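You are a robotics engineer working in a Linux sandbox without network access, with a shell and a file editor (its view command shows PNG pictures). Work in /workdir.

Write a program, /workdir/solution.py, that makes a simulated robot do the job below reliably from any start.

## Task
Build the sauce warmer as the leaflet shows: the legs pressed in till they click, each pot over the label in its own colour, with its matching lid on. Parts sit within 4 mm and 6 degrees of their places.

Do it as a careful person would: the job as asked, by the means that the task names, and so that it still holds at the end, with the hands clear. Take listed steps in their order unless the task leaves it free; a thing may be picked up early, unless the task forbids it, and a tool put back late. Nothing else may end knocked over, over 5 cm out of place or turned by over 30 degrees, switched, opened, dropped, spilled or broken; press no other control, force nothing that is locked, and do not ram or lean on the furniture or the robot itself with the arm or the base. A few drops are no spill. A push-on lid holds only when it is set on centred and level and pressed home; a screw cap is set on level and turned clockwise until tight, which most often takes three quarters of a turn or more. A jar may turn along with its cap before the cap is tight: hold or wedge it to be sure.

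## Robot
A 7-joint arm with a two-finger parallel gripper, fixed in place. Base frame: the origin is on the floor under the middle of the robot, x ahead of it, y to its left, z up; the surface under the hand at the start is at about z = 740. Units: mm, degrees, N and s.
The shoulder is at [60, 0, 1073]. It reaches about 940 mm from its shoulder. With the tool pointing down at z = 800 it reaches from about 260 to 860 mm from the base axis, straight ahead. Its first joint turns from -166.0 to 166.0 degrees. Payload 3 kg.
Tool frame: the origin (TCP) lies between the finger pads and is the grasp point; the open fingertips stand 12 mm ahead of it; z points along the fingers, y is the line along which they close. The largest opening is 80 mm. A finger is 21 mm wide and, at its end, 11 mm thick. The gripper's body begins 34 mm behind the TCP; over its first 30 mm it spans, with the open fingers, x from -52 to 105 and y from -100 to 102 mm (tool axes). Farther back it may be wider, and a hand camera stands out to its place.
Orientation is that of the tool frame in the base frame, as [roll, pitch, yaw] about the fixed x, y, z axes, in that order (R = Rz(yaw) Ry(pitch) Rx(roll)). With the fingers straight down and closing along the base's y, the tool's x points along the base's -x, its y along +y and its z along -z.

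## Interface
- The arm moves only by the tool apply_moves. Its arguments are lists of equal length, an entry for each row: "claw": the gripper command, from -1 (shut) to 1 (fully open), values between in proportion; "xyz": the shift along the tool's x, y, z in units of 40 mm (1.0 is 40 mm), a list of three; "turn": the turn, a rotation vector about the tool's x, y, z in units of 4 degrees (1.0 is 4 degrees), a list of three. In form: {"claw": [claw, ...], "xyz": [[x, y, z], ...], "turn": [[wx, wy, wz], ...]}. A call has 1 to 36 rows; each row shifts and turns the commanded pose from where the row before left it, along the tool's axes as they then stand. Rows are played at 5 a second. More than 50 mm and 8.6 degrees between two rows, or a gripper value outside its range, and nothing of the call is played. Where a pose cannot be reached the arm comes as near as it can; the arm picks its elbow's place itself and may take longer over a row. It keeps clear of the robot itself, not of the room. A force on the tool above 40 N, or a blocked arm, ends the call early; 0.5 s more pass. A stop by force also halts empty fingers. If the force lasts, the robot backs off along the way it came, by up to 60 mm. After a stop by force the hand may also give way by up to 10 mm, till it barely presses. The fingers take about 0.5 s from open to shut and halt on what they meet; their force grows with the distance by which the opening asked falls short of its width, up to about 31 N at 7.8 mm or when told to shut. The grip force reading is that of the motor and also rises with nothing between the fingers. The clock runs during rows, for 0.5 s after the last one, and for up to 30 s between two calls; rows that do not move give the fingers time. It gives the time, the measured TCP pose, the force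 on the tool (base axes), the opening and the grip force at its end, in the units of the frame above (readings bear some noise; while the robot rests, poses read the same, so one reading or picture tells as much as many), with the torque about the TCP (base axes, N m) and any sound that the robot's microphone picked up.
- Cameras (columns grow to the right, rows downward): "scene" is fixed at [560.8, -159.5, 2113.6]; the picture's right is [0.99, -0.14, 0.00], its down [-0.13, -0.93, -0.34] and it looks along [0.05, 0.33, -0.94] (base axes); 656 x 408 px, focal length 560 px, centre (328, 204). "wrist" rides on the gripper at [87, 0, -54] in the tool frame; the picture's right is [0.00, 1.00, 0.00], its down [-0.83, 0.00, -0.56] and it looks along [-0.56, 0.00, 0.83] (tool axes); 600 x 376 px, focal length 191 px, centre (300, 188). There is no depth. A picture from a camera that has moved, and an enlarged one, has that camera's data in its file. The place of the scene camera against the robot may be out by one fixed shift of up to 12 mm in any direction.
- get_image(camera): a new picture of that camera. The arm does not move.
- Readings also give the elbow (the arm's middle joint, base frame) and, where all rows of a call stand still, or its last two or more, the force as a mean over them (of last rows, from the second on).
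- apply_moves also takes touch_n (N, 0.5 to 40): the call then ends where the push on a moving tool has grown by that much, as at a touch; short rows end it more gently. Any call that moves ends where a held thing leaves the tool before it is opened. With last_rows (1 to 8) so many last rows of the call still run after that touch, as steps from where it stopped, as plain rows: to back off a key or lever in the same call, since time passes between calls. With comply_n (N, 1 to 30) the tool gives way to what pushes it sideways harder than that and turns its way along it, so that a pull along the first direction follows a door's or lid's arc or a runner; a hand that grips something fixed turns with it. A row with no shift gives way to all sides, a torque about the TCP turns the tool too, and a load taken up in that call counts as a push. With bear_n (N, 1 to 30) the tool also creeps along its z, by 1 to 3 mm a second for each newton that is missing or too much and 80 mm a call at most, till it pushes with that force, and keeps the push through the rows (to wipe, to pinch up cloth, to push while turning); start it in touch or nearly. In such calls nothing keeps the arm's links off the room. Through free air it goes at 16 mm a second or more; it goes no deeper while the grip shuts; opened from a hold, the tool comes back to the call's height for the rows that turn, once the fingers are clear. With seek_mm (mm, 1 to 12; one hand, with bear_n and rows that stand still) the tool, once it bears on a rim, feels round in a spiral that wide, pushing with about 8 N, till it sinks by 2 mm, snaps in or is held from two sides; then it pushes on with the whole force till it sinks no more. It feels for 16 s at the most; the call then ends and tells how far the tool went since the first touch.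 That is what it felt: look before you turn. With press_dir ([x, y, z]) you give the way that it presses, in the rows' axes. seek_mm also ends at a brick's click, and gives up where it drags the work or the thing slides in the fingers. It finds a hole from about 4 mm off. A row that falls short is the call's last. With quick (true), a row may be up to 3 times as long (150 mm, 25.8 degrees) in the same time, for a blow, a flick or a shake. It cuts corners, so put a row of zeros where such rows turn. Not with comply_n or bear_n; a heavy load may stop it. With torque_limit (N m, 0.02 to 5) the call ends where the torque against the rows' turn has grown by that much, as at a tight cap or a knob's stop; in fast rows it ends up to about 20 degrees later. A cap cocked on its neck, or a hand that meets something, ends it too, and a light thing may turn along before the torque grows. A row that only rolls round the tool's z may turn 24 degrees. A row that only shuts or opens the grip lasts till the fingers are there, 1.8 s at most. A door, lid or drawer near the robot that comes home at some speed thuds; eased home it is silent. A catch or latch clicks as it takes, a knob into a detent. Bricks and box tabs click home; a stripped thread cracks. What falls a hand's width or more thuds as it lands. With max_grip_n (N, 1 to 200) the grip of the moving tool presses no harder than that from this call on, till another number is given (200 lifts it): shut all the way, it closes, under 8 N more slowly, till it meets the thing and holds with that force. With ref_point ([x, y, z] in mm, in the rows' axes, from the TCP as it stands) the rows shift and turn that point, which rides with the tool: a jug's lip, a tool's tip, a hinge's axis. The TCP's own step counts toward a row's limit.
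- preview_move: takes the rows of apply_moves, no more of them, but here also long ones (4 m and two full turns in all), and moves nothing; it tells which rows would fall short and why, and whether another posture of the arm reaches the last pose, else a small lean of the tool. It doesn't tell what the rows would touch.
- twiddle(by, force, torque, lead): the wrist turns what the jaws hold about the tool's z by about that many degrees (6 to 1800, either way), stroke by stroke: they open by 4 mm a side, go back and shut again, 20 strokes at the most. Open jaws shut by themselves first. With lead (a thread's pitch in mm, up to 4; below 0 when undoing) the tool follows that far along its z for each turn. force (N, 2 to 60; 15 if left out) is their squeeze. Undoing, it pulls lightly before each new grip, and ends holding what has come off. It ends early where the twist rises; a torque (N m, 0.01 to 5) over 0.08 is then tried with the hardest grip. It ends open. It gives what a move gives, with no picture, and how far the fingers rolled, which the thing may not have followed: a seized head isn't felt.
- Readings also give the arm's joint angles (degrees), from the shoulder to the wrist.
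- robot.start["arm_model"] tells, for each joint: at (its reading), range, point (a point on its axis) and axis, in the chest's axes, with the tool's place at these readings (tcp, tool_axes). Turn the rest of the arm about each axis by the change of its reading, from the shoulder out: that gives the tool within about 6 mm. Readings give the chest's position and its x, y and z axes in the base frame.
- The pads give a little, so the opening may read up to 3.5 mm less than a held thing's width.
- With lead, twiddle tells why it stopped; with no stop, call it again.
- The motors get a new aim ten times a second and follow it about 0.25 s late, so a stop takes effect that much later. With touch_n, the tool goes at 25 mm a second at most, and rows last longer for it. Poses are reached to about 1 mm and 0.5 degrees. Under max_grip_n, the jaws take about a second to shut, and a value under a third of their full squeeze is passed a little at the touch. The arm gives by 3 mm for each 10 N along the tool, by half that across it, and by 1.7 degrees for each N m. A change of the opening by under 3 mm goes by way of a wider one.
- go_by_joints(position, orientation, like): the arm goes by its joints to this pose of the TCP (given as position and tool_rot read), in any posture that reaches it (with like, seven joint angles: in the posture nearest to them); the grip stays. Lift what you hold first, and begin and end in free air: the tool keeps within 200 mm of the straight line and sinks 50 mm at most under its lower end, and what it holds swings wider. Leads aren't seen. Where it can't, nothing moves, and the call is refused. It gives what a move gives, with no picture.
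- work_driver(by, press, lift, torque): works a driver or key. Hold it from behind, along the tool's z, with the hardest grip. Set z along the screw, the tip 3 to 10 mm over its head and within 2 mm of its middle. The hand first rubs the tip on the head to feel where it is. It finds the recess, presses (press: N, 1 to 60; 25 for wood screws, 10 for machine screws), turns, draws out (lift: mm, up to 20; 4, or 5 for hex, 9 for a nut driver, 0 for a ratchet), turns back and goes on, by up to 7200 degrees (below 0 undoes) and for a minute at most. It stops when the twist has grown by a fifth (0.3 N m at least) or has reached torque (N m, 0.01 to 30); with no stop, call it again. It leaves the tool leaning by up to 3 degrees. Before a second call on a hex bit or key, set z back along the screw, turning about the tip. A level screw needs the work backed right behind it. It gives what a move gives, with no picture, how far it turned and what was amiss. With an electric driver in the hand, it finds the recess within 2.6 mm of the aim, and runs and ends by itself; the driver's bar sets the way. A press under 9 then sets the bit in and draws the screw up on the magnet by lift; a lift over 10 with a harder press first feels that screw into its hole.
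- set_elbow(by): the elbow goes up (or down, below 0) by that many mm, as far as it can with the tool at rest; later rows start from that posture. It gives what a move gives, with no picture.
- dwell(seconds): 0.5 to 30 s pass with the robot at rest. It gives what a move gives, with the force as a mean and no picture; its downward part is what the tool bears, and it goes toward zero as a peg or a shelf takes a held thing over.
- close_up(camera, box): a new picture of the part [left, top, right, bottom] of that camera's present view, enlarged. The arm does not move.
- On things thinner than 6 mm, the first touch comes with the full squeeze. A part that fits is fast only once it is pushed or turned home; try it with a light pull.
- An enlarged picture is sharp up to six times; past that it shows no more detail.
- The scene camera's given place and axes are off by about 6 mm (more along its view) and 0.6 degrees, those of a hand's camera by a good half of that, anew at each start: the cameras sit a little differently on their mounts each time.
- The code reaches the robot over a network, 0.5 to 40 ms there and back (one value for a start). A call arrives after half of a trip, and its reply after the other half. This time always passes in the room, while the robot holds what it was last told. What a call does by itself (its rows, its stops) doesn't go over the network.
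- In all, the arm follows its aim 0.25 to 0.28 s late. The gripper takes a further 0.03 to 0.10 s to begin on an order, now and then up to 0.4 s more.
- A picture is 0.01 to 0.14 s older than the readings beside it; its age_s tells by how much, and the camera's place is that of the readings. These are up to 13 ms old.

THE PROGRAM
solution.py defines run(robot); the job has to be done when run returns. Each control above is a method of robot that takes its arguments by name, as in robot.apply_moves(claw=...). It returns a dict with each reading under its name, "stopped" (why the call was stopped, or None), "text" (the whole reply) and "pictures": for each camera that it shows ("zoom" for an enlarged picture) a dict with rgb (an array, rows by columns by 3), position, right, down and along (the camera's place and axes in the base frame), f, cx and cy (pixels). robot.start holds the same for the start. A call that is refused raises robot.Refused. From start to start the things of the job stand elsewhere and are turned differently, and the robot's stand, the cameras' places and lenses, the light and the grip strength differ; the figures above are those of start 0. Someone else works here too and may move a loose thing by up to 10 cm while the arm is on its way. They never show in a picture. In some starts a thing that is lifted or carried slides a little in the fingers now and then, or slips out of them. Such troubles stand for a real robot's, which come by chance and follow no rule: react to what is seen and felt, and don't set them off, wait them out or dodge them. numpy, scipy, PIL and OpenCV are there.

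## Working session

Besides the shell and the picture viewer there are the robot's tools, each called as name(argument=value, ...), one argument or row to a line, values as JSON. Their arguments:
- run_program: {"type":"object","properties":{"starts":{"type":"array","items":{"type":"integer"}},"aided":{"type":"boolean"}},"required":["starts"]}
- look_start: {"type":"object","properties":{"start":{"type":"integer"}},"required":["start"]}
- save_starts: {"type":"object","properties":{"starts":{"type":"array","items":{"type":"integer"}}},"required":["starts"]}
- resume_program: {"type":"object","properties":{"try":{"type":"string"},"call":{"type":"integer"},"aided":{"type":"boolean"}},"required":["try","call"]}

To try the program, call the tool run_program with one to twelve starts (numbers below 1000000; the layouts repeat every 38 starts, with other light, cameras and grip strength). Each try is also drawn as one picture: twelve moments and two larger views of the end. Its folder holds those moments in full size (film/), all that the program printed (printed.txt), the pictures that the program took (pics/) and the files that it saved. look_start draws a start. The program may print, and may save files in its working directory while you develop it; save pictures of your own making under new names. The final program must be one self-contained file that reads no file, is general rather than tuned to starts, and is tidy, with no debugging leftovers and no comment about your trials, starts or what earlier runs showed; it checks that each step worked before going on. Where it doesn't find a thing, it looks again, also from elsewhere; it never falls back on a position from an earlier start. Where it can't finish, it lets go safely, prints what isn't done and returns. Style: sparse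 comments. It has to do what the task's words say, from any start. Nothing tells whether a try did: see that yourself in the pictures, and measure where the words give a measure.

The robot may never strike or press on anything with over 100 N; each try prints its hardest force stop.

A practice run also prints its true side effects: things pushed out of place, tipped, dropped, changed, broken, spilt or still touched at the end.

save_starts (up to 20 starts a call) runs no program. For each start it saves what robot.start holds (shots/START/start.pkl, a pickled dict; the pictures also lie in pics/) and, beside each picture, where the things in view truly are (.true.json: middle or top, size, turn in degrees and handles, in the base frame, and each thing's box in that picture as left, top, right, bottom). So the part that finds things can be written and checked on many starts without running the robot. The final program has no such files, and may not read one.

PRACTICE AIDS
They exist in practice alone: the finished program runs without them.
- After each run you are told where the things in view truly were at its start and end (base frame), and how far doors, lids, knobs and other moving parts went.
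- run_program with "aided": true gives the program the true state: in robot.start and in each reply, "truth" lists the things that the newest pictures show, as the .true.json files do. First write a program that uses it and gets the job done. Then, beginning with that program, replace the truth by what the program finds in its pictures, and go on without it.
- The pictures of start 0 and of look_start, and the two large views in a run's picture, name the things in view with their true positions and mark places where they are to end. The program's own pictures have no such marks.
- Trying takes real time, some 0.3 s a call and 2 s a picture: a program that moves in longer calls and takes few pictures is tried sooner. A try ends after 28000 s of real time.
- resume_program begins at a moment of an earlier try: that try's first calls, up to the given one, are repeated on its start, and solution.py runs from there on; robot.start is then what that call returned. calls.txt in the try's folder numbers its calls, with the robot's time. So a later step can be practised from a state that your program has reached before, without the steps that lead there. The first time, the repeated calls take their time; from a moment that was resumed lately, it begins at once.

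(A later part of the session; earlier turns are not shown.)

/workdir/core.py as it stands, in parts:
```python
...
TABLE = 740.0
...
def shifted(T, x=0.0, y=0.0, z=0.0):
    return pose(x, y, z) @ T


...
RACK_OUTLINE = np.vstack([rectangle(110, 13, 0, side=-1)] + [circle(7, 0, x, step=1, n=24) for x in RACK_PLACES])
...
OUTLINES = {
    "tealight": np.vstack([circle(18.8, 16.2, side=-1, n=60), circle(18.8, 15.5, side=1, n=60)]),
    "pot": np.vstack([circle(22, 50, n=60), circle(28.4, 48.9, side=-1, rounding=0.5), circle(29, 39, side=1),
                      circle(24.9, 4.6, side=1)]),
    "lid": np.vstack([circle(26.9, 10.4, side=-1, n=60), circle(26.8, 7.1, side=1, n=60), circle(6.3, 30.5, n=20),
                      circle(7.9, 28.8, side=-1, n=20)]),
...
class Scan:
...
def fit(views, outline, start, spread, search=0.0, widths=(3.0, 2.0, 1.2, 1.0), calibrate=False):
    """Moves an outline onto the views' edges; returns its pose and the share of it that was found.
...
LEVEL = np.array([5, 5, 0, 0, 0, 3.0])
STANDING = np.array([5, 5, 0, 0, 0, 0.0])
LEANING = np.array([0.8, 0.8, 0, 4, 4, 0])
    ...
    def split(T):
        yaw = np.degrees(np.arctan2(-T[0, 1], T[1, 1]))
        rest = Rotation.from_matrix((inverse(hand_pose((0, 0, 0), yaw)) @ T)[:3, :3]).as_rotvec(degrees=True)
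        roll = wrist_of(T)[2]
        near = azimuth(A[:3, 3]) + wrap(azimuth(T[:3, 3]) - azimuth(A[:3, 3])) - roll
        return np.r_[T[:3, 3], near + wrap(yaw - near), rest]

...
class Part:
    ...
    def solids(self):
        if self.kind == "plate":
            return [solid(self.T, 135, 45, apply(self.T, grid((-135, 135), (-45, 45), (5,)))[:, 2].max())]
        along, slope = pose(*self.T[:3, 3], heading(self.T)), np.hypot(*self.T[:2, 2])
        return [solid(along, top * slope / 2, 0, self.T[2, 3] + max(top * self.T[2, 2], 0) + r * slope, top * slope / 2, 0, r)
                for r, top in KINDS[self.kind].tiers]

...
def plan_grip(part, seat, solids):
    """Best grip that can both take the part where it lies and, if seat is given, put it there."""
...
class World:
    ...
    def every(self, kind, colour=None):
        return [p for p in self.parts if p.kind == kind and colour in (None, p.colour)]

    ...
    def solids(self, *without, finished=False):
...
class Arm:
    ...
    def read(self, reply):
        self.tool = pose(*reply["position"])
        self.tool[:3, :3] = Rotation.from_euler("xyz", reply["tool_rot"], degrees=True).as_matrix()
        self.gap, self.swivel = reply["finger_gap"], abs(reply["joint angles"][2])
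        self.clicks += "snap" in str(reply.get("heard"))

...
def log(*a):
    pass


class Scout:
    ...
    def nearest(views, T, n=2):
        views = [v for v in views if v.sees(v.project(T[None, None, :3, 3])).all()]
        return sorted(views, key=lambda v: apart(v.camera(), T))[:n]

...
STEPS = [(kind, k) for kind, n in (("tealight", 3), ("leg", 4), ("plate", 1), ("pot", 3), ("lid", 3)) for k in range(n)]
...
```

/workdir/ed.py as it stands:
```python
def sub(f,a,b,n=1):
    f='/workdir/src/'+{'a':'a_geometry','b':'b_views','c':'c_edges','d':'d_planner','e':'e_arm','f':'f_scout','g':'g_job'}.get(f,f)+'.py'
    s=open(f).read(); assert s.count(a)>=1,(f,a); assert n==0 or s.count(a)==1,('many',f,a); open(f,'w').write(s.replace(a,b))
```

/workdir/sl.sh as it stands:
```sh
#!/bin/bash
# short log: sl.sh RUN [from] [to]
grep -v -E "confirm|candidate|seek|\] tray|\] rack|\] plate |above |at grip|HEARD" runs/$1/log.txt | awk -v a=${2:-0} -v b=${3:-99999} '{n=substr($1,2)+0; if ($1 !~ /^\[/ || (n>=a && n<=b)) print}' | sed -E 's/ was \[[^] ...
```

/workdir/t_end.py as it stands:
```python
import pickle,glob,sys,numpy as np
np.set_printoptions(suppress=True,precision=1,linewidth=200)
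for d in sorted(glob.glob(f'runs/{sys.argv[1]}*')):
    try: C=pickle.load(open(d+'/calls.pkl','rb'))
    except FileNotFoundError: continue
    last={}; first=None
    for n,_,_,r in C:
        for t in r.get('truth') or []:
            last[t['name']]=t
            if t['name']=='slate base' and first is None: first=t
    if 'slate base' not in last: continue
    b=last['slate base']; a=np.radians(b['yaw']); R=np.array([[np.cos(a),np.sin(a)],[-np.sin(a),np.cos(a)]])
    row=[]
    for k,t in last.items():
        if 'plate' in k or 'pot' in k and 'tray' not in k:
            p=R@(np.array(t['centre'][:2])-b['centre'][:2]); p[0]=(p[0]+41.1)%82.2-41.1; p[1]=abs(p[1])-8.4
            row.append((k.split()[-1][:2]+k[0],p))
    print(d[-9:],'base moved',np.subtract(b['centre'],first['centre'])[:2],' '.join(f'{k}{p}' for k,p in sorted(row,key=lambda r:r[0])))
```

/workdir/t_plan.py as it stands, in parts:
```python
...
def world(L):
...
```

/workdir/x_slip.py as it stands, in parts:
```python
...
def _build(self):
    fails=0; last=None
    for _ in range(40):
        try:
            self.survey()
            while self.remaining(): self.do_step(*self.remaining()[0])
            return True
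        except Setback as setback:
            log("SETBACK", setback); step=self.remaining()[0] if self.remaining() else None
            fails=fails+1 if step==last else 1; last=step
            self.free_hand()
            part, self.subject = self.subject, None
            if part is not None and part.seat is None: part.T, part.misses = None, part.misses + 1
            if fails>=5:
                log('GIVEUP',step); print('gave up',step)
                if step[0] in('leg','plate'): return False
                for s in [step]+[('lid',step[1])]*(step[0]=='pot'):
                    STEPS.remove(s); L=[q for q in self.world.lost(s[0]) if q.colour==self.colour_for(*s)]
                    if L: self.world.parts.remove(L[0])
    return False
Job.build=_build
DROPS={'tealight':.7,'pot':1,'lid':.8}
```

run_program(
  starts=[159,172,161,167,182,184,186,188,189,153,155,156],
  aided=true,
)

```text
start 159: the program ran to its end; ended at 430 s after 318 calls; force stops 0; side effects: none; picture: runs/038_start159/film.png
truly, at the start (base frame, mm): slate base middle [449.0, 393.0, 751.0], turned -48.0 degrees; warmer plate middle [182.0, 659.0, 758.0], turned 41.0 degrees; tealight middle [531.0, 482.0, 748.0], turned 169.0 degrees; red sauce pot middle [759.0, 141.0, 769.0], turned 71.0 degrees; red pot lid middle [886.0, 159.0, 755.0], turned 11.0 degrees; tealight middle [640.0, 127.0, 752.0], turned 156.0 degrees; black sauce pot middle [865.0, 254.0, 765.0], turned 42.0 degrees; black pot lid middle [452.0, 202.0, 755.0], turned 29.0 degrees; tealight middle [698.0, 334.0, 752.0], turned 23.0 degrees; pink sauce pot middle [680.0, 61.0, 769.0], turned 58.0 degrees; pink pot lid middle [710.0, 216.0, 759.0], turned 74.0 degrees; warmer leg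 middle [186.0, 517.0, 800.0], turned 131.0 degrees; warmer leg middle [232.0, 556.0, 800.0], turned 131.0 degrees; warmer leg middle [277.0, 596.0, 800.0], turned 131.0 degrees; warmer leg middle [322.0, 635.0, 800.0], turned 131.0 degrees; green pot tray middle [679.0, 177.0, 747.0], turned -45.0 degrees
truly, at the end (base frame, mm): slate base middle [448.0, 392.0, 751.0], turned -48.0 degrees; warmer plate middle [455.0, 399.0, 842.0], turned -48.0 degrees; red sauce pot middle [399.0, 460.0, 832.0], turned 113.0 degrees; red pot lid middle [399.0, 459.0, 865.0], turned 8.0 degrees; black sauce pot middle [454.0, 399.0, 832.0], turned 29.0 degrees; black pot lid middle [454.0, 398.0, 865.0], turned 47.0 degrees; pink sauce pot middle [509.0, 339.0, 832.0], turned 90.0 degrees; pink pot lid middle [509.0, 338.0, 865.0], turned 90.0 degrees; warmer leg middle [346.0, 468.0, 800.0], turned 111.0 degrees; warmer leg middle [397.0, 513.0, 800.0], turned 118.0 degrees; warmer leg middle [513.0, 283.0, 800.0], turned 92.0 degrees; warmer leg middle [563.0, 329.0, 800.0], turned 97.0 degrees; warmer leaflet middle [650.0, 616.0, 873.0], turned -41.0 degrees; green pot tray middle [678.0, 177.0, 747.0], turned -45.0 degrees; green leg tray middle [205.0, 633.0, 753.0], turned -49.0 degrees
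Done.

start 172: the program ran to its end; ended at 430 s after 319 calls; force stops 0; side effects: none; picture: runs/038_start172/film.png
truly, at the start (base frame, mm): slate base middle [421.0, 515.0, 751.0], turned -21.0 degrees; warmer plate middle [123.0, 719.0, 758.0], turned 44.0 degrees; tealight middle [605.0, 276.0, 752.0], turned 86.0 degrees; red sauce pot middle [800.0, 188.0, 765.0], turned 146.0 degrees; red pot lid middle [694.0, 336.0, 759.0], turned -35.0 degrees; tealight middle [288.0, 373.0, 748.0], turned 27.0 degrees; black sauce pot middle [818.0, 347.0, 765.0], turned 79.0 degrees; black pot lid middle [527.0, 243.0, 759.0], turned 127.0 degrees; tealight middle [450.0, 218.0, 752.0], turned -66.0 degrees; pink sauce pot middle [684.0, 103.0, 765.0], turned 154.0 degrees; pink pot lid middle [368.0, 296.0, 755.0], turned 9.0 degrees; warmer leg middle [135.0, 577.0, 800.0], turned 134.0 degrees; warmer leg middle [178.0, 619.0, 800.0], turned 134.0 degrees; warmer leg middle [221.0, 660.0, 800.0], turned 134.0 degrees; warmer leg middle [265.0, 702.0, 800.0], turned 134.0 degrees; green leg tray middle [148.0, 694.0, 753.0], turned -46.0 degrees
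truly, at the end (base frame, mm): slate base middle [421.0, 515.0, 751.0], turned -21.0 degrees; warmer plate middle [424.0, 524.0, 842.0], turned -21.0 degrees; red sauce pot middle [348.0, 551.0, 832.0], turned -165.0 degrees; red pot lid middle [348.0, 552.0, 865.0], turned 0.0 degrees; black sauce pot middle [425.0, 523.0, 832.0], turned 108.0 degrees; black pot lid middle [425.0, 522.0, 865.0], turned 156.0 degrees; pink sauce pot middle [502.0, 494.0, 832.0], turned -167.0 degrees; pink pot lid middle [502.0, 494.0, 865.0], turned 12.0 degrees; warmer leg middle [296.0, 536.0, 800.0], turned 117.0 degrees; warmer leg middle [320.0, 599.0, 800.0], turned 118.0 degrees; warmer leg middle [528.0, 447.0, 800.0], turned 104.0 degrees; warmer leg middle [552.0, 510.0, 800.0], turned 104.0 degrees; warmer leaflet middle [587.0, 713.0, 873.0], turned -43.0 degrees; green leg tray middle [148.0, 694.0, 753.0], turned -46.0 degrees; green pot tray middle [608.0, 247.0, 747.0], turned -45.0 degrees
Done.

start 161: the program ran to its end; ended at 424 s after 305 calls; force stops 0; side effects: none; picture: runs/038_start161/film.png
truly, at the start (base frame, mm): slate base middle [453.0, 396.0, 751.0], turned -45.0 degrees; warmer plate middle [208.0, 655.0, 758.0], turned 41.0 degrees; tealight middle [719.0, -14.0, 748.0], turned 174.0 degrees; red sauce pot middle [791.0, 177.0, 769.0], turned 82.0 degrees; red pot lid middle [742.0, 255.0, 759.0], turned 135.0 degrees; tealight middle [531.0, 477.0, 748.0], turned 124.0 degrees; black sauce pot middle [645.0, 408.0, 765.0], turned 154.0 degrees; black pot lid middle [551.0, 151.0, 759.0], turned 144.0 degrees; tealight middle [861.0, 129.0, 748.0], turned 157.0 degrees; pink sauce pot middle [660.0,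 54.0, 769.0], turned 135.0 degrees; pink pot lid middle [657.0, 173.0, 759.0], turned 14.0 degrees; warmer leg middle [212.0, 513.0, 800.0], turned 131.0 degrees; warmer leg middle [258.0, 552.0, 800.0], turned 131.0 degrees; warmer leg middle [303.0, 591.0, 800.0], turned 131.0 degrees; warmer leg middle [348.0, 631.0, 800.0], turned 131.0 degrees
truly, at the end (base frame, mm): slate base middle [452.0, 396.0, 751.0], turned -45.0 degrees; warmer plate middle [458.0, 402.0, 842.0], turned -45.0 degrees; red sauce pot middle [400.0, 461.0, 832.0], turned 123.0 degrees; red pot lid middle [399.0, 461.0, 865.0], turned 166.0 degrees; black sauce pot middle [458.0, 402.0, 832.0], turned 165.0 degrees; black pot lid middle [457.0, 403.0, 865.0], turned 175.0 degrees; pink sauce pot middle [517.0, 345.0, 832.0], turned 166.0 degrees; pink pot lid middle [517.0, 345.0, 865.0], turned 35.0 degrees; warmer leg middle [347.0, 466.0, 800.0], turned 115.0 degrees; warmer leg middle [395.0, 514.0, 800.0], turned 120.0 degrees; warmer leg middle [522.0, 290.0, 800.0], turned 95.0 degrees; warmer leg middle [570.0, 338.0, 800.0], turned 100.0 degrees; warmer leaflet middle [693.0, 599.0, 873.0], turned -44.0 degrees; green leg tray middle [231.0, 628.0, 753.0], turned -49.0 degrees; green pot tray middle [679.0, 177.0, 747.0], turned -45.0 degrees
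Done.

start 167: the program ran to its end; ended at 498 s after 355 calls; force stops 0; side effects: none; picture: runs/038_start167/film.png
truly, at the start (base frame, mm): slate base middle [420.0, 480.0, 751.0], turned -166.0 degrees; warmer plate middle [167.0, 672.0, 758.0], turned 47.0 degrees; tealight middle [292.0, 313.0, 748.0], turned -117.0 degrees; red sauce pot middle [839.0, 184.0, 765.0], turned 66.0 degrees; red pot lid middle [754.0, 110.0, 755.0], turned 44.0 degrees; tealight middle [539.0, 144.0, 752.0], turned -72.0 degrees; black sauce pot middle [762.0, 255.0, 769.0], turned -27.0 degrees; black pot lid middle [680.0, 24.0, 755.0], turned 28.0 degrees; tealight middle [717.0, 321.0, 752.0], turned -57.0 degrees; pink sauce pot middle [625.0, 89.0, 769.0], turned 135.0 degrees; pink pot lid middle [655.0, 238.0, 759.0], turned 42.0 degrees; warmer leg middle [187.0, 532.0, 800.0], turned 137.0 degrees; warmer leg middle [227.0, 576.0, 800.0], turned 137.0 degrees; warmer leg middle [268.0, 620.0, 800.0], turned 137.0 degrees; warmer leg middle [309.0, 664.0, 800.0], turned 137.0 degrees; green leg tray middle [193.0, 649.0, 753.0], turned -43.0 degrees
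truly, at the end (base frame, mm): slate base middle [420.0, 480.0, 751.0], turned -166.0 degrees; warmer plate middle [421.0, 472.0, 842.0], turned 14.0 degrees; red sauce pot middle [501.0, 491.0, 832.0], turned 95.0 degrees; red pot lid middle [502.0, 492.0, 865.0], turned 87.0 degrees; black sauce pot middle [421.0, 472.0, 832.0], turned 10.0 degrees; black pot lid middle [420.0, 472.0, 865.0], turned 77.0 degrees; pink sauce pot middle [341.0, 453.0, 832.0], turned 170.0 degrees; pink pot lid middle [341.0, 453.0, 865.0], turned 76.0 degrees; warmer leg middle [534.0, 534.0, 800.0], turned 108.0 degrees; warmer leg middle [550.0, 468.0, 800.0], turned 148.0 degrees; warmer leg middle [293.0, 475.0, 800.0], turned 129.0 degrees; warmer leg middle [309.0, 409.0, 800.0], turned 128.0 degrees; warmer leaflet middle [644.0, 662.0, 873.0], turned -46.0 degrees; green leg tray middle [192.0, 649.0, 753.0], turned -43.0 degrees; green pot tray middle [643.0, 212.0, 747.0], turned -45.0 degrees
Setback: the leg isn't held any more
Setback: a move ended early (stopped in row 4: the held thing left the tool; the commanded pose is now the measured one)
Done.

start 182: the program ran to its end; ended at 400 s after 289 calls; force stops 0; side effects: none; picture: runs/038_start182/film.png
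truly, at the start (base frame, mm): slate base middle [404.0, 444.0, 751.0], turned 145.0 degrees; warmer plate middle [155.0, 707.0, 758.0], turned 33.0 degrees; tealight middle [738.0, 294.0, 752.0], turned -42.0 degrees; red sauce pot middle [774.0, 237.0, 769.0], turned 131.0 degrees; red pot lid middle [709.0, 163.0, 759.0], turned -148.0 degrees; tealight middle [540.0, 507.0, 748.0], turned 167.0 degrees; black sauce pot middle [602.0, 453.0, 765.0], turned -106.0 degrees; black pot lid middle [544.0, 127.0, 759.0], turned 105.0 degrees; tealight middle [374.0, 284.0, 748.0], turned -112.0 degrees; pink sauce pot middle [625.0, 89.0, 769.0], turned 135.0 degrees; pink pot lid middle [732.0, 71.0, 755.0], turned -51.0 degrees; warmer leg middle [140.0, 566.0, 800.0], turned 123.0 degrees; warmer leg middle [190.0, 599.0, 800.0], turned 123.0 degrees; warmer leg middle [240.0, 631.0, 800.0], turned 123.0 degrees; warmer leg middle [290.0, 664.0, 800.0], turned 123.0 degrees; green pot tray middle [643.0, 212.0, 747.0], turned -45.0 degrees
truly, at the end (base frame, mm): slate base middle [404.0, 444.0, 751.0], turned 145.0 degrees; warmer plate middle [399.0, 438.0, 842.0], turned -34.0 degrees; red sauce pot middle [467.0, 391.0, 832.0], turned 157.0 degrees; red pot lid middle [468.0, 391.0, 865.0], turned -117.0 degrees; black sauce pot middle [399.0, 437.0, 832.0], turned -95.0 degrees; black pot lid middle [400.0, 437.0, 865.0], turned 140.0 degrees; pink sauce pot middle [331.0, 484.0, 832.0], turned -175.0 degrees; pink pot lid middle [332.0, 484.0, 865.0], turned 4.0 degrees; warmer leg middle [482.0, 338.0, 800.0], turned 80.0 degrees; warmer leg middle [520.0, 394.0, 800.0], turned 85.0 degrees; warmer leg middle [316.0, 535.0, 800.0], turned 115.0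 degrees; warmer leg middle [278.0, 479.0, 800.0], turned 115.0 degrees; warmer leaflet middle [653.0, 648.0, 873.0], turned -42.0 degrees; green leg tray middle [174.0, 678.0, 753.0], turned -57.0 degrees; green pot tray middle [643.0, 212.0, 747.0], turned -45.0 degrees
Done.

start 184: the program ran to its end; ended at 413 s after 304 calls; force stops 0; side effects: none; picture: runs/038_start184/film.png
truly, at the start (base frame, mm): slate base middle [391.0, 434.0, 751.0], turned -137.0 degrees; warmer plate middle [213.0, 650.0, 758.0], turned 46.0 degrees; tealight middle [614.0, 112.0, 752.0], turned -132.0 degrees; red sauce pot middle [863.0, 289.0, 765.0], turned 3.0 degrees; red pot lid middle [610.0, 412.0, 755.0], turned -161.0 degrees; tealight middle [734.0, 290.0, 752.0], turned 54.0 degrees; black sauce pot middle [652.0, 173.0, 769.0], turned -147.0 degrees; black pot lid middle [449.0, 282.0, 755.0], turned -28.0 degrees; tealight middle [456.0, 183.0, 748.0], turned 103.0 degrees; pink sauce pot middle [673.0, -35.0, 765.0], turned 4.0 degrees; pink pot lid middle [750.0, 28.0, 755.0], turned -147.0 degrees; warmer leg middle [229.0, 509.0, 800.0], turned 136.0 degrees; warmer leg middle [271.0, 552.0, 800.0], turned 136.0 degrees; warmer leg middle [313.0, 595.0, 800.0], turned 136.0 degrees; warmer leg middle [355.0, 637.0, 800.0], turned 136.0 degrees; green pot tray middle [679.0, 177.0, 747.0], turned -45.0 degrees
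truly, at the end (base frame, mm): slate base middle [391.0, 434.0, 751.0], turned -138.0 degrees; warmer plate middle [396.0, 428.0, 842.0], turned 43.0 degrees; red sauce pot middle [457.0, 485.0, 832.0], turned 36.0 degrees; red pot lid middle [457.0, 485.0, 865.0], turned -149.0 degrees; black sauce pot middle [395.0, 427.0, 832.0], turned -110.0 degrees; black pot lid middle [395.0, 427.0, 865.0], turned -10.0 degrees; pink sauce pot middle [335.0, 371.0, 832.0], turned 61.0 degrees; pink pot lid middle [334.0, 371.0, 865.0], turned -94.0 degrees; warmer leg middle [465.0, 536.0, 800.0], turned 117.0 degrees; warmer leg middle [511.0, 486.0, 800.0], turned 138.0 degrees; warmer leg middle [283.0, 369.0, 800.0], turned 126.0 degrees; warmer leg middle [328.0, 319.0, 800.0], turned 142.0 degrees; green leg tray middle [238.0, 626.0, 753.0], turned -44.0 degrees; warmer leaflet middle [634.0, 649.0, 873.0], turned -50.0 degrees; green pot tray middle [679.0, 177.0, 747.0], turned -45.0 degrees
Done.

start 186: the program ran to its end; ended at 416 s after 303 calls; force stops 0; side effects: none; picture: runs/038_start186/film.png
truly, at the start (base frame, mm): slate base middle [531.0, 208.0, 751.0], turned 54.0 degrees; warmer plate middle [214.0, 575.0, 758.0], turned 35.0 degrees; tealight middle [597.0, -92.0, 748.0], turned -100.0 degrees; red sauce pot middle [710.0, -25.0, 769.0], turned -137.0 degrees; red pot lid middle [796.0, 93.0, 759.0], turned -137.0 degrees; tealight middle [490.0, 417.0, 748.0], turned -107.0 degrees; black sauce pot middle [837.0, 216.0, 765.0], turned 146.0 degrees; black pot lid middle [576.0, 43.0, 759.0], turned -37.0 degrees; tealight middle [731.0, 144.0, 752.0], turned 33.0 degrees; pink sauce pot middle [889.0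, 1.0, 765.0], turned 7.0 degrees; pink pot lid middle [677.0, 54.0, 759.0], turned -10.0 degrees; warmer leg middle [203.0, 433.0, 800.0], turned 125.0 degrees; warmer leg middle [252.0, 467.0, 800.0], turned 125.0 degrees; warmer leg middle [301.0, 501.0, 800.0], turned 125.0 degrees; warmer leg middle [350.0, 536.0, 800.0], turned 125.0 degrees; green pot tray middle [714.0, 71.0, 747.0], turned -45.0 degrees
truly, at the end (base frame, mm): slate base middle [531.0, 207.0, 751.0], turned 54.0 degrees; warmer plate middle [524.0, 211.0, 842.0], turned 54.0 degrees; red sauce pot middle [477.0, 145.0, 832.0], turned -107.0 degrees; red pot lid middle [478.0, 145.0, 865.0], turned -123.0 degrees; black sauce pot middle [525.0, 211.0, 832.0], turned 155.0 degrees; black pot lid middle [524.0, 210.0, 865.0], turned -19.0 degrees; pink sauce pot middle [574.0, 278.0, 832.0], turned 21.0 degrees; pink pot lid middle [573.0, 278.0, 865.0], turned 13.0 degrees; warmer leg middle [625.0, 292.0, 800.0], turned 79.0 degrees; warmer leg middle [478.0, 92.0, 800.0], turned 69.0 degrees; warmer leg middle [423.0, 133.0, 800.0], turned 80.0 degrees; warmer leg middle [570.0, 333.0, 800.0], turned 90.0 degrees; green pot tray middle [714.0, 71.0, 747.0], turned -45.0 degrees; warmer leaflet middle [740.0, 502.0, 873.0], turned -44.0 degrees
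Done.

start 188: the program ran to its end; ended at 417 s after 305 calls; force stops 0; side effects: none; picture: runs/038_start188/film.png
truly, at the start (base frame, mm): slate base middle [410.0, 391.0, 751.0], turned 140.0 degrees; warmer plate middle [121.0, 598.0, 758.0], turned 37.0 degrees; tealight middle [275.0, 221.0, 748.0], turned -90.0 degrees; red sauce pot middle [694.0, 161.0, 769.0], turned -13.0 degrees; red pot lid middle [761.0, 43.0, 755.0], turned 150.0 degrees; tealight middle [722.0, 275.0, 748.0], turned 143.0 degrees; black sauce pot middle [611.0, 250.0, 769.0], turned -48.0 degrees; black pot lid middle [647.0, 79.0, 759.0], turned 33.0 degrees; tealight middle [824.0, 187.0, 748.0], turned 16.0 degrees; pink sauce pot middle [428.0, 103.0, 769.0], turned -101.0 degrees; pink pot lid middle [542.0, -14.0, 759.0], turned -58.0 degrees; warmer leg middle [115.0, 456.0, 800.0], turned 127.0 degrees; warmer leg middle [163.0, 492.0, 800.0], turned 127.0 degrees; warmer leg middle [211.0, 528.0, 800.0], turned 127.0 degrees; warmer leg middle [259.0, 564.0, 800.0], turned 127.0 degrees; warmer leaflet middle [538.0, 596.0, 873.0], turned -45.0 degrees
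truly, at the end (base frame, mm): slate base middle [410.0, 391.0, 751.0], turned 140.0 degrees; warmer plate middle [405.0, 385.0, 842.0], turned -40.0 degrees; tealight middle [468.0, 332.0, 764.0], turned -95.0 degrees; red sauce pot middle [467.0, 331.0, 832.0], turned 12.0 degrees; red pot lid middle [468.0, 332.0, 865.0], turned -175.0 degrees; tealight middle [405.0, 384.0, 764.0], turned 169.0 degrees; black sauce pot middle [405.0, 384.0, 832.0], turned -23.0 degrees; black pot lid middle [405.0, 384.0, 865.0], turned 73.0 degrees; tealight middle [342.0, 436.0, 764.0], turned 57.0 degrees; pink sauce pot middle [341.0, 437.0, 832.0], turned -61.0 degrees; pink pot lid middle [342.0, 437.0, 865.0], turned 2.0 degrees; warmer leg middle [522.0, 332.0, 800.0], turned 81.0 degrees; warmer leg middle [331.0, 490.0, 800.0], turned 110.0 degrees; warmer leg middle [288.0, 437.0, 800.0], turned 116.0 degrees; warmer leg middle [479.0, 279.0, 800.0], turned 91.0 degrees; warmer leaflet middle [538.0, 596.0, 873.0], turned -45.0 degrees
Done.

start 189: the program ran to its end; ended at 425 s after 315 calls; force stops 0; side effects: none; picture: runs/038_start189/film.png
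truly, at the start (base frame, mm): slate base middle [404.0, 410.0, 751.0], turned -46.0 degrees; warmer plate middle [155.0, 677.0, 758.0], turned 46.0 degrees; tealight middle [647.0, 343.0, 752.0], turned 26.0 degrees; red sauce pot middle [701.0, 183.0, 769.0], turned -36.0 degrees; red pot lid middle [552.0, 437.0, 755.0], turned 95.0 degrees; tealight middle [394.0, 584.0, 748.0], turned 168.0 degrees; black sauce pot middle [811.0, 350.0, 765.0], turned -119.0 degrees; black pot lid middle [566.0, 148.0, 759.0], turned 135.0 degrees; tealight middle [798.0, 152.0, 748.0], turned -35.0 degrees; pink sauce pot middle [333.0, 251.0, 765.0], turned -150.0 degrees; pink pot lid middle [634.0, 235.0, 759.0], turned 31.0 degrees; warmer leg middle [173.0, 536.0, 800.0], turned 136.0 degrees; warmer leg middle [214.0, 580.0, 800.0], turned 136.0 degrees; warmer leg middle [255.0, 623.0, 800.0], turned 136.0 degrees; warmer leg middle [297.0, 667.0, 800.0], turned 136.0 degrees; green leg tray middle [180.0, 653.0, 753.0], turned -44.0 degrees
truly, at the end (base frame, mm): slate base middle [404.0, 410.0, 751.0], turned -46.0 degrees; warmer plate middle [410.0, 417.0, 842.0], turned -46.0 degrees; red sauce pot middle [354.0, 475.0, 832.0], turned 8.0 degrees; red pot lid middle [354.0, 476.0, 865.0], turned 99.0 degrees; black sauce pot middle [410.0, 417.0, 832.0], turned -101.0 degrees; black pot lid middle [410.0, 416.0, 865.0], turned 169.0 degrees; pink sauce pot middle [468.0, 357.0, 832.0], turned -151.0 degrees; pink pot lid middle [468.0, 358.0, 865.0], turned 50.0 degrees; warmer leg middle [299.0, 481.0, 800.0], turned 124.0 degrees; warmer leg middle [348.0, 528.0, 800.0], turned 124.0 degrees; warmer leg middle [472.0, 303.0, 800.0], turned 100.0 degrees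; warmer leg middle [521.0, 350.0, 800.0], turned 104.0 degrees; warmer leaflet middle [643.0, 637.0, 873.0], turned -39.0 degrees; green pot tray middle [643.0, 212.0, 747.0], turned -45.0 degrees; green leg tray middle [180.0, 653.0, 753.0], turned -44.0 degrees
Done.

start 153: the program ran to its end; ended at 482 s after 350 calls; force stops 0; side effects: none; picture: runs/038_start153/film.png
truly, at the start (base frame, mm): slate base middle [441.0, 442.0, 751.0], turned 147.0 degrees; warmer plate middle [120.0, 661.0, 758.0], turned 49.0 degrees; tealight middle [585.0, 18.0, 752.0], turned 128.0 degrees; red sauce pot middle [755.0, 92.0, 765.0], turned 129.0 degrees; red pot lid middle [604.0, 106.0, 759.0], turned -47.0 degrees; tealight middle [236.0, 416.0, 748.0], turned 75.0 degrees; black sauce pot middle [731.0, 195.0, 769.0], turned 135.0 degrees; black pot lid middle [496.0, 148.0, 759.0], turned -22.0 degrees; tealight middle [354.0, 239.0, 748.0], turned 37.0 degrees; pink sauce pot middle [752.0, 296.0, 765.0], turned -158.0 degrees; pink pot lid middle [371.0, 318.0, 755.0], turned -140.0 degrees; warmer leg middle [143.0, 520.0, 800.0], turned 139.0 degrees; warmer leg middle [183.0, 565.0, 800.0], turned 139.0 degrees; warmer leg middle [223.0, 610.0, 800.0], turned 139.0 degrees; warmer leg middle [262.0, 655.0, 800.0], turned 139.0 degrees; warmer leaflet middle [508.0, 700.0, 873.0], turned -49.0 degrees
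truly, at the end (base frame, mm): slate base middle [441.0, 442.0, 751.0], turned 147.0 degrees; warmer plate middle [437.0, 435.0, 842.0], turned -33.0 degrees; red sauce pot middle [505.0, 390.0, 832.0], turned 161.0 degrees; red pot lid middle [505.0, 390.0, 865.0], turned -14.0 degrees; black sauce pot middle [438.0, 435.0, 832.0], turned 167.0 degrees; black pot lid middle [438.0, 436.0, 865.0], turned 10.0 degrees; pink sauce pot middle [368.0, 480.0, 832.0], turned -126.0 degrees; pink pot lid middle [369.0, 481.0, 865.0], turned -128.0 degrees; warmer leg middle [559.0, 396.0, 800.0], turned 97.0 degrees; warmer leg middle [351.0, 531.0, 800.0], turned 128.0 degrees; warmer leg middle [314.0, 474.0, 800.0], turned 127.0 degrees; warmer leaflet middle [508.0, 700.0, 873.0], turned -49.0 degrees; green pot tray middle [608.0, 177.0, 747.0], turned -45.0 degrees; green leg tray middle [147.0, 637.0, 753.0], turned -41.0 degrees
Setback: the black lid isn't where it was
Done.

start 155: the program ran to its end; ended at 422 s after 311 calls; force stops 0; side effects: none; picture: runs/038_start155/film.png
truly, at the start (base frame, mm): slate base middle [551.0, 390.0, 751.0], turned -46.0 degrees; warmer plate middle [273.0, 643.0, 758.0], turned 50.0 degrees; tealight middle [667.0, 199.0, 752.0], turned -42.0 degrees; red sauce pot middle [794.0, -11.0, 765.0], turned -166.0 degrees; red pot lid middle [744.0, 175.0, 759.0], turned 111.0 degrees; tealight middle [651.0, 469.0, 748.0], turned -65.0 degrees; black sauce pot middle [831.0, 136.0, 769.0], turned 1.0 degrees; black pot lid middle [707.0, 260.0, 759.0], turned -108.0 degrees; tealight middle [605.0, 531.0, 748.0], turned 122.0 degrees; pink sauce pot middle [731.0, 54.0, 769.0], turned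 135.0 degrees; pink pot lid middle [487.0, 275.0, 755.0], turned 93.0 degrees; warmer leg middle [300.0, 503.0, 800.0], turned 140.0 degrees; warmer leg middle [339.0, 549.0, 800.0], turned 140.0 degrees; warmer leg middle [377.0, 595.0, 800.0], turned 140.0 degrees; warmer leg middle [416.0, 642.0, 800.0], turned 140.0 degrees
truly, at the end (base frame, mm): slate base middle [551.0, 390.0, 751.0], turned -46.0 degrees; warmer plate middle [557.0, 396.0, 842.0], turned -46.0 degrees; red sauce pot middle [501.0, 456.0, 832.0], turned -117.0 degrees; red pot lid middle [501.0, 456.0, 865.0], turned 144.0 degrees; black sauce pot middle [558.0, 396.0, 832.0], turned 30.0 degrees; black pot lid middle [558.0, 397.0, 865.0], turned -90.0 degrees; pink sauce pot middle [614.0, 336.0, 832.0], turned 164.0 degrees; pink pot lid middle [614.0, 336.0, 865.0], turned 92.0 degrees; warmer leg middle [446.0, 462.0, 800.0], turned 123.0 degrees; warmer leg middle [496.0, 509.0, 800.0], turned 129.0 degrees; warmer leg middle [618.0, 282.0, 800.0], turned 104.0 degrees; warmer leg middle [667.0, 329.0, 800.0], turned 109.0 degrees; warmer leaflet middle [721.0, 634.0, 873.0], turned -44.0 degrees; green pot tray middle [750.0, 177.0, 747.0], turned -45.0 degrees; green leg tray middle [300.0, 620.0, 753.0], turned -40.0 degrees
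Done.

start 156: the program ran to its end; ended at 400 s after 302 calls; force stops 0; side effects: none; picture: runs/038_start156/film.png
truly, at the start (base frame, mm): slate base middle [311.0, 396.0, 751.0], turned -45.0 degrees; warmer plate middle [53.0, 630.0, 758.0], turned 48.0 degrees; tealight middle [172.0, 357.0, 748.0], turned 69.0 degrees; red sauce pot middle [622.0, 185.0, 769.0], turned -111.0 degrees; red pot lid middle [450.0, 454.0, 755.0], turned -62.0 degrees; tealight middle [630.0, 390.0, 748.0], turned 104.0 degrees; black sauce pot middle [771.0, 241.0, 765.0], turned 25.0 degrees; black pot lid middle [270.0, 235.0, 755.0], turned 145.0 degrees; tealight middle [450.0, 197.0, 752.0], turned 65.0 degrees; pink sauce pot middle [455.0, 92.0, 769.0], turned 151.0 degrees; pink pot lid middle [545.0, -39.0, 755.0], turned -149.0 degrees; warmer leg middle [75.0, 490.0, 800.0], turned 138.0 degrees; warmer leg middle [115.0, 535.0, 800.0], turned 138.0 degrees; warmer leg middle [155.0, 579.0, 800.0], turned 138.0 degrees; warmer leg middle [195.0, 624.0, 800.0], turned 138.0 degrees; green leg tray middle [79.0, 607.0, 753.0], turned -42.0 degrees
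truly, at the end (base frame, mm): slate base middle [311.0, 396.0, 751.0], turned -45.0 degrees; warmer plate middle [317.0, 403.0, 842.0], turned -45.0 degrees; red sauce pot middle [258.0, 461.0, 832.0], turned -65.0 degrees; red pot lid middle [258.0, 460.0, 865.0], turned -47.0 degrees; black sauce pot middle [316.0, 403.0, 832.0], turned 66.0 degrees; black pot lid middle [317.0, 403.0, 865.0], turned 155.0 degrees; tealight middle [375.0, 344.0, 764.0], turned 84.0 degrees; pink sauce pot middle [375.0, 345.0, 832.0], turned -174.0 degrees; pink pot lid middle [376.0, 346.0, 865.0], turned -99.0 degrees; warmer leg middle [205.0, 466.0, 800.0], turned 119.0 degrees; warmer leg middle [253.0, 514.0, 800.0], turned 124.0 degrees; warmer leg middle [381.0, 290.0, 800.0], turned 100.0 degrees; warmer leg middle [429.0, 339.0, 800.0], turned 105.0 degrees; warmer leaflet middle [473.0, 666.0, 873.0], turned -45.0 degrees; green leg tray middle [79.0, 607.0, 753.0], turned -42.0 degrees; green pot tray middle [537.0, 177.0, 747.0], turned -45.0 degrees
Done.
```

```bash
cd /workdir && python3 t_end.py 038 | tail -14; ./sl.sh 038_start167 | grep -B6 -A14 -m1 SETBACK | cut -c1-150; python3 -c "import pyflakes" ; python3 -c "import pylint"; python3 -c "import pycodestyle"
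```

```text
_start153 base moved [0. 0.] lib[-0.8 -1.7] lip[-0.6 -1.9] lir[0.2 0.4] plw[-0.5 -0.4] pob[-1.3 -0.9] pop[-0.3 -0.5] por[0.2 0.4]
_start155 base moved [0. 0.] lib[-0.2  1.5] lip[ 0.4 -0.6] lir[-0.   1.5] plw[-0.1  0.1] pob[0.5 0.8] pop[ 0.4 -0.6] por[-0.   1.5]
_start156 base moved [0. 0.] lib[-0.7  0.8] lip[-0.9  2.2] lir[-0.5 -0.6] plw[-0.7  0.8] pob[-1.4  0.1] pop[-0.9  0.8] por[-1.2  0.1]
_start159 base moved [-1. -1.] lib[-0.4  0.1] lip[-1.3  0.8] lir[-0.4  0. ] plw[-0.5  1.5] pob[-1.2  0.7] pop[-2.   1.5] por[-1.1  0.7]
_start161 base moved [-1.  0.] lib[-1.4  0.1] lip[-0.2  1.5] lir[-1.2  0.1] plw[0.  0.1] pob[0.  0.1] pop[-0.2  1.5] por[-0.5  0.8]
_start167 base moved [0. 0.] lib[ 1.9 -0.6] lip[ 1.  -1.3] lir[-0.3 -0.2] plw[ 1.  -0.4] pob[ 1.  -0.4] pop[ 1.  -1.3] por[0.9 0.5]
_start172 base moved [0. 0.] lib[ 1.2 -0.4] lip[0.9 1. ] lir[ 0.8 -0. ] plw[-0.4  1.1] pob[0.9 0.5] pop[0.9 1. ] por[ 1.1 -1. ]
_start182 base moved [0. 0.] lib[-0.7 -0.4] lip[-0.3  0.1] lir[-0.6 -1.7] plw[ 0.7 -0.6] pob[0.1 0.2] pop[0.5 0.7] por[ 0.2 -1.1]
_start184 base moved [0. 0.] lib[ 1.7 -0.5] lip[2.3 0.3] lir[-1.  -2.1] plw[ 0.3 -0.6] pob[ 1.7 -0.5] pop[1.6 0.9] por[-1.  -2.1]
_start186 base moved [ 0. -1.] lib[-1.7 -1. ] lip[-0.1 -0.6] lir[ 0.9 -2. ] plw[-0.9 -0.4] pob[-0.3 -1.2] pop[ 0.5 -1.5] por[ 0.3 -1.2]
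_start188 base moved [0. 0.] lib[-0.7  0.2] lip[-0.5  0.1] lir[-0.2 -0.5] plw[-0.  -0.6] pob[-0.7  0.2] pop[0.2 0.7] por[-0.   0.9]
_start189 base moved [0. 0.] lib[-0.1  0.1] lip[-0.3  1.5] lir[-0.   1.5] plw[-0.9  0.8] pob[-0.9  0.8] pop[0.4 0.8] por[0.7 0.8]
[98 132s] warmer 0.94 [ 0.04 -0.72] -0.03
[101 137s] set leg True [ 0.44 -0.71 -0.05] True
[103 140s] TRUTH warmer leg [534.0, 534.0, 800.0] yaw 108.00 tilt 0 tcp [534.4 534.9 896.1]
[104 140s] pin leg 0.89 [533.89 533.75 748. ] [ 0.3 -0.78] 49.00
[104 140s] grip leg 0.04 tilt -0.00 [512.82 0.94] 28
[106 144s] pin leg 0.81 [226.94 575.75 748. ] [ 1.48 -0.22] 48.03
[111 151s] SETBACK the leg isn't held any more
[113 154s] TRUTH warmer leg [227.0, 577.0, 800.0] yaw 176.00 tilt 1 tcp [225.9 576. 872.4]
[128 174s] warmer 0.70 [0.24 0.51] 0.04
[128 174s] legs [0.13 0.76 0.75 0.69 0.19 0.75 0.69 0.7 ]
[128 174s] grip leg 0.05 tilt -0.00 [512.99 1.34] 28
[130 178s] pin leg 0.90 [226.88 575.95 748. ] [ 1.76 -0.29] 47.67
[139 192s] hold leg 0.85 [ 0.65 -0.03 -0.22] [-0.22 -0.51 -0. ]
[140 192s] warmer 0.95 [-0.09 -0.38] 0.01
[143 197s] set leg True [ 0.09 -0.39 0.17] True
[145 200s] TRUTH warmer leg [550.0, 468.0, 800.0] yaw 148.00 tilt 0 tcp [550.1 468.9 897.6]
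[146 200s] pin leg 0.87 [549.93 467.95 748. ] [-0.16 -0.4 ] 44.00
[146 200s] grip leg 0.02 tilt -0.00 [567.15 -0.99] 28
[148 203s] pin leg 0.80 [267.76 619.91 748. ] [ 2.24 -0.69] 47.67
[157 214s] hold leg 0.74 [0.6 0.46 0.25] [ 0.13 -0.47 0. ]
[158 214s] warmer 0.92 [0.12 0.93] 0.11Traceback (most recent call last):
  File "<string>", line 1, in <module>
    import pyflakes
ModuleNotFoundError: No module named 'pyflakes'
Traceback (most recent call last):
  File "<string>", line 1, in <module>
    import pylint
ModuleNotFoundError: No module named 'pylint'
Traceback (most recent call last):
  File "<string>", line 1, in <module>
    import pycodestyle
ModuleNotFoundError: No module named 'pycodestyle'
```

```bash
cd /workdir && cat > build.py <<'EOF'
import glob,sys,ast,re
src=''.join(open(f).read() for f in sorted(glob.glob('/workdir/src/[a-z]_*.py')))
open('/workdir/core.py','w').write(src)
def strip(src):
    drop=set()
    for n in ast.walk(ast.parse(src)):
        if isinstance(n,ast.Expr) and isinstance(n.value,ast.Call) and getattr(n.value.func,'id','')=='log': drop|=set(range(n.lineno,n.end_lineno+1))
        if isinstance(n,ast.FunctionDef) and n.name=='log': drop|=set(range(n.lineno,n.end_lineno+3))
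    out=''.join(l for i,l in enumerate(src.splitlines(True),1) if i not in drop)
    T=ast.parse(out)
    loads=[n.id for n in ast.walk(T) if isinstance(n,ast.Name) and isinstance(n.ctx,ast.Load)]+[n.attr for n in ast.walk(T) if isinstance(n,ast.Attribute) and isinstance(n.ctx,ast.Load)]
    for n in ast.walk(T):
        if isinstance(n,(ast.FunctionDef,ast.ClassDef)) and n.name not in loads and n.name not in('run','__init__'): print('unused def',n.name)
        if isinstance(n,(ast.Import,ast.ImportFrom)):
            for a in n.names:
                if (a.asname or a.name) not in loads: print('unused import',a.name)
        if isinstance(n,ast.FunctionDef):
            L={m.id for m in ast.walk(n) if isinstance(m,ast.Name) and isinstance(m.ctx,ast.Load)}
            for v in {m.id for m in ast.walk(n) if isinstance(m,ast.Name) and isinstance(m.ctx,ast.Store)}|{a.arg for a in n.args.args}:
                if v not in L and v not in('_','self'): print('unused local',n.name,v)
        if isinstance(n,ast.Attribute) and isinstance(n.ctx,ast.Store) and n.attr not in loads: print('unused attr',n.attr)
    for n in T.body:
        if isinstance(n,ast.Assign):
            for m in ast.walk(n):
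                if isinstance(m,ast.Name) and isinstance(m.ctx,ast.Store) and m.id not in loads: print('unused global',m.id)
    for i,l in enumerate(out.splitlines(),1):
        if len(l)>132: print('long',i,len(l))
    return out
if len(sys.argv)>1:
    if sys.argv[1]=='final': open('/workdir/solution.py','w').write(strip(src))
    else: open('/workdir/solution.py','w').write(src+''.join(open(f).read() for f in sys.argv[1:]))
EOF
python3 - <<'EOF'
from ed import sub
sub('a','from scipy.optimize import least_squares, minimize','from scipy.optimize import minimize')
sub('f','''        log('legs', np.array([[fit(self.nearest(views, T, 3), OUTLINES["leg"], T, *a)[1] for T in places] for a in ((STANDING / 5,), (LEANING, 1.5))]).ravel())
''','')
sub('f','''        for leg in world.every("leg"):
            if leg.seat is None:
                leg.T = places''','''        log('legs', np.array(fits).ravel())
        for leg in world.every("leg"):
            if leg.seat is None:
                leg.T = places''')
EOF
python3 build.py final; wc solution.py; grep -n "log" solution.py
```

```text
unused local find_trays found
unused local reach_for cost
long 1218 136
long 1602 135
 1729 10356 83453 solution.py
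100:HUE_STEPS = ((0, 0), (-0.25, 0.39), (-0.44, 0.14), (-0.19, 0.27))   # log red and blue over green: wood, slate, tray, paper
109:    r, g, b = np.moveaxis(np.log(rgb + 8.0), -1, 0)
136:        hues = np.log(rgb[:, ::2] / rgb[:, 1:2])
139:        votes = sum(np.log(map_coordinates(counts, (casts + step + 1.5).T / 0.02, order=1) + 0.1) for step in HUE_STEPS)
185:        view, level = copy(self), np.log(self.raw * self.eye.gain + 8)
```

```bash
cd /workdir && python3 - <<'EOF'
from ed import sub
sub('f','''            rack, found = fit(self.nearest(views, rack, 3), RACK_OUTLINE, shifted(rack, z=TABLE + 26), LEVEL, 7)
            log('rack', score, found, (inverse''','''            rack, _ = fit(self.nearest(views, rack, 3), RACK_OUTLINE, shifted(rack, z=TABLE + 26), LEVEL, 7)
            log('rack', score, _, (inverse''')
sub('g','''        cost, grip = plan_grip(part, target, self.world.solids(part))
        if grip is None:''','''        _, grip = plan_grip(part, target, self.world.solids(part))
        if grip is None:''')
sub('g',"log('grip', part.name, cost, 'tilt'","log('grip', part.name, _, 'tilt'")
EOF
python3 - <<'EOF'
import glob,re
n=0
for f in sorted(glob.glob('/workdir/runs/*/log.txt')):
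    r=f.split('/')[-2]
    if int(r[:3]) in(22,23,24,25,26,27,28,30,33,34,35,37) or int(r[:3])<14: continue
    n+=1; g=None; ev=[]
    for l in open(f):
        m=re.search(r'\] grip ([a-z ]+) [\d.]+',l)
        if m: g=m.group(1)
        if 'SETBACK' in l and re.search("left the tool|isn't held|sits badly|isn't where|has moved",l): ev.append(g+':'+(re.search(r'row \d+',l).group(0) if 'row' in l else l.split('SETBACK')[1].strip()[:30]))
        m=re.search(r'hold ([a-z ]+) ([\d.]+) \[([^\]]*)\]',l)
        if m and float(m.group(2))>.6 and abs(float(m.group(3).split()[2]))>3: ev.append('slide '+m.group(1)+m.group(3).split()[2])
    if ev: print(r,ev[:4])
print(n)
EOF
```

```text
014_start75 ['slide black pot3.23']
017_start78 ["red lid:the red lid isn't where it was"]
017_start79 ['plate:the plate sits badly in the fi']
017_start81 ["black pot:the black pot isn't where it w", "black pot:the black pot isn't where it w"]
020_start107 ['black lid:row 8']
020_start84 ['slide red lid-10.86']
020_start96 ['leg:row 8', "leg:the leg isn't where it was", "leg:the leg isn't where it was", "leg:the leg isn't where it was"]
029_start37 ["black pot:the black pot isn't where it w"]
029_start40 ['slide pink pot-6.']
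029_start42 ['leg:the leg sits badly in the fing', 'slide leg4.06', "leg:the leg isn't where it was", "leg:the leg isn't where it was"]
029_start58 ["leg:the leg isn't held any more", 'slide black pot-6.2']
031_start40 ['slide plate-3.14', 'black pot:row 4']
031_start42 ['slide leg-23.54', 'slide red pot-3.92']
031_start47 ['red pot:row 4', 'slide red lid-9.9', 'slide pink lid-4.24']
031_start52 ["tealight:the tealight isn't where it wa", 'slide tealight-5.1', "tealight:the tealight isn't where it wa", "tealight:the tealight isn't where it wa"]
031_start54 ["tealight:the tealight isn't where it wa"]
032_start51 ['slide black lid-3.19']
032_start52 ["black lid:the black lid isn't held any m", 'slide black lid-6.55']
032_start57 ['pink pot:row 8', "pink pot:the pink pot isn't where it wa", "pink pot:the pink pot isn't where it wa", "pink pot:the pink pot isn't where it wa"]
032_start61 ["red pot:the red pot isn't where it was"]
032_start66 ['slide pink lid-11.69']
036_start152 ['red pot:row 16']
036_start159 ['tealight:the tealight sits badly in the', 'slide tealight3.57', 'slide tealight3.96', 'slide tealight5.79']
036_start160 ['black pot:row 4']
036_start175 ['slide black pot-5.']
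036_start176 ['slide plate-7.55', 'slide pink pot-5.86']
036_start185 ["tealight:the tealight isn't where it wa"]
038_start153 ['slide red lid-4.22', "black lid:the black lid isn't where it w"]
038_start167 ["leg:the leg isn't held any more", 'plate:row 4']
76
```

```bash
cd /workdir && python3 - <<'EOF'
s=open('x_slip.py').read()
s=s.replace("            if fails>=5:\n","            if fails>=5:\n                if step is None: return False\n")
s=s.replace("DROPS={'tealight':.7,'pot':1,'lid':.8}","DROPS={'plate':1}\ndel STEPS[8:]")
open('x_slip.py','w').write(s)
EOF
python3 build.py devlog.py x_slip.py; cat t_drop.py
```

```text
import re,glob,sys
for d in sorted(glob.glob(f'runs/{sys.argv[1]}*')):
    L=open(d+'/log.txt').read().splitlines(); print(d[5:])
    at=[i for i,l in enumerate(L) if '] DROP' in l]
    for i,j in zip(at,at[1:]+[len(L)]):
        name=re.search(r'DROP (.*?) \d',L[i])[1]; kind=name.split()[-1]; col=name.split()[0] if ' ' in name else ''
        j=min([j]+[k for k in range(i,j) if f'] set {name} ' in L[k] or 'GIVEUP' in L[k]]); seg=L[i-2:j+1]
        T=[re.search(r'(\[[\d., -]+\]) yaw \S+ tilt (\d+)',l) for l in seg if 'TRUTH' in l and col in l and kind in l and ('lid' in l)==(kind=='lid')]
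        S=[l.split('SETBACK ')[1][:22] for l in seg if 'SETBACK' in l][1:]
        print('  ',re.sub(r' +',' ',L[i].split('] ',1)[1])[5:],L[i].split()[0],'->',' '.join(f"{t[1].replace('.0','')}/{t[2]}" for t in T[:3]),S,'GIVEUP' if 'GIVEUP' in seg[-1] else '')
```

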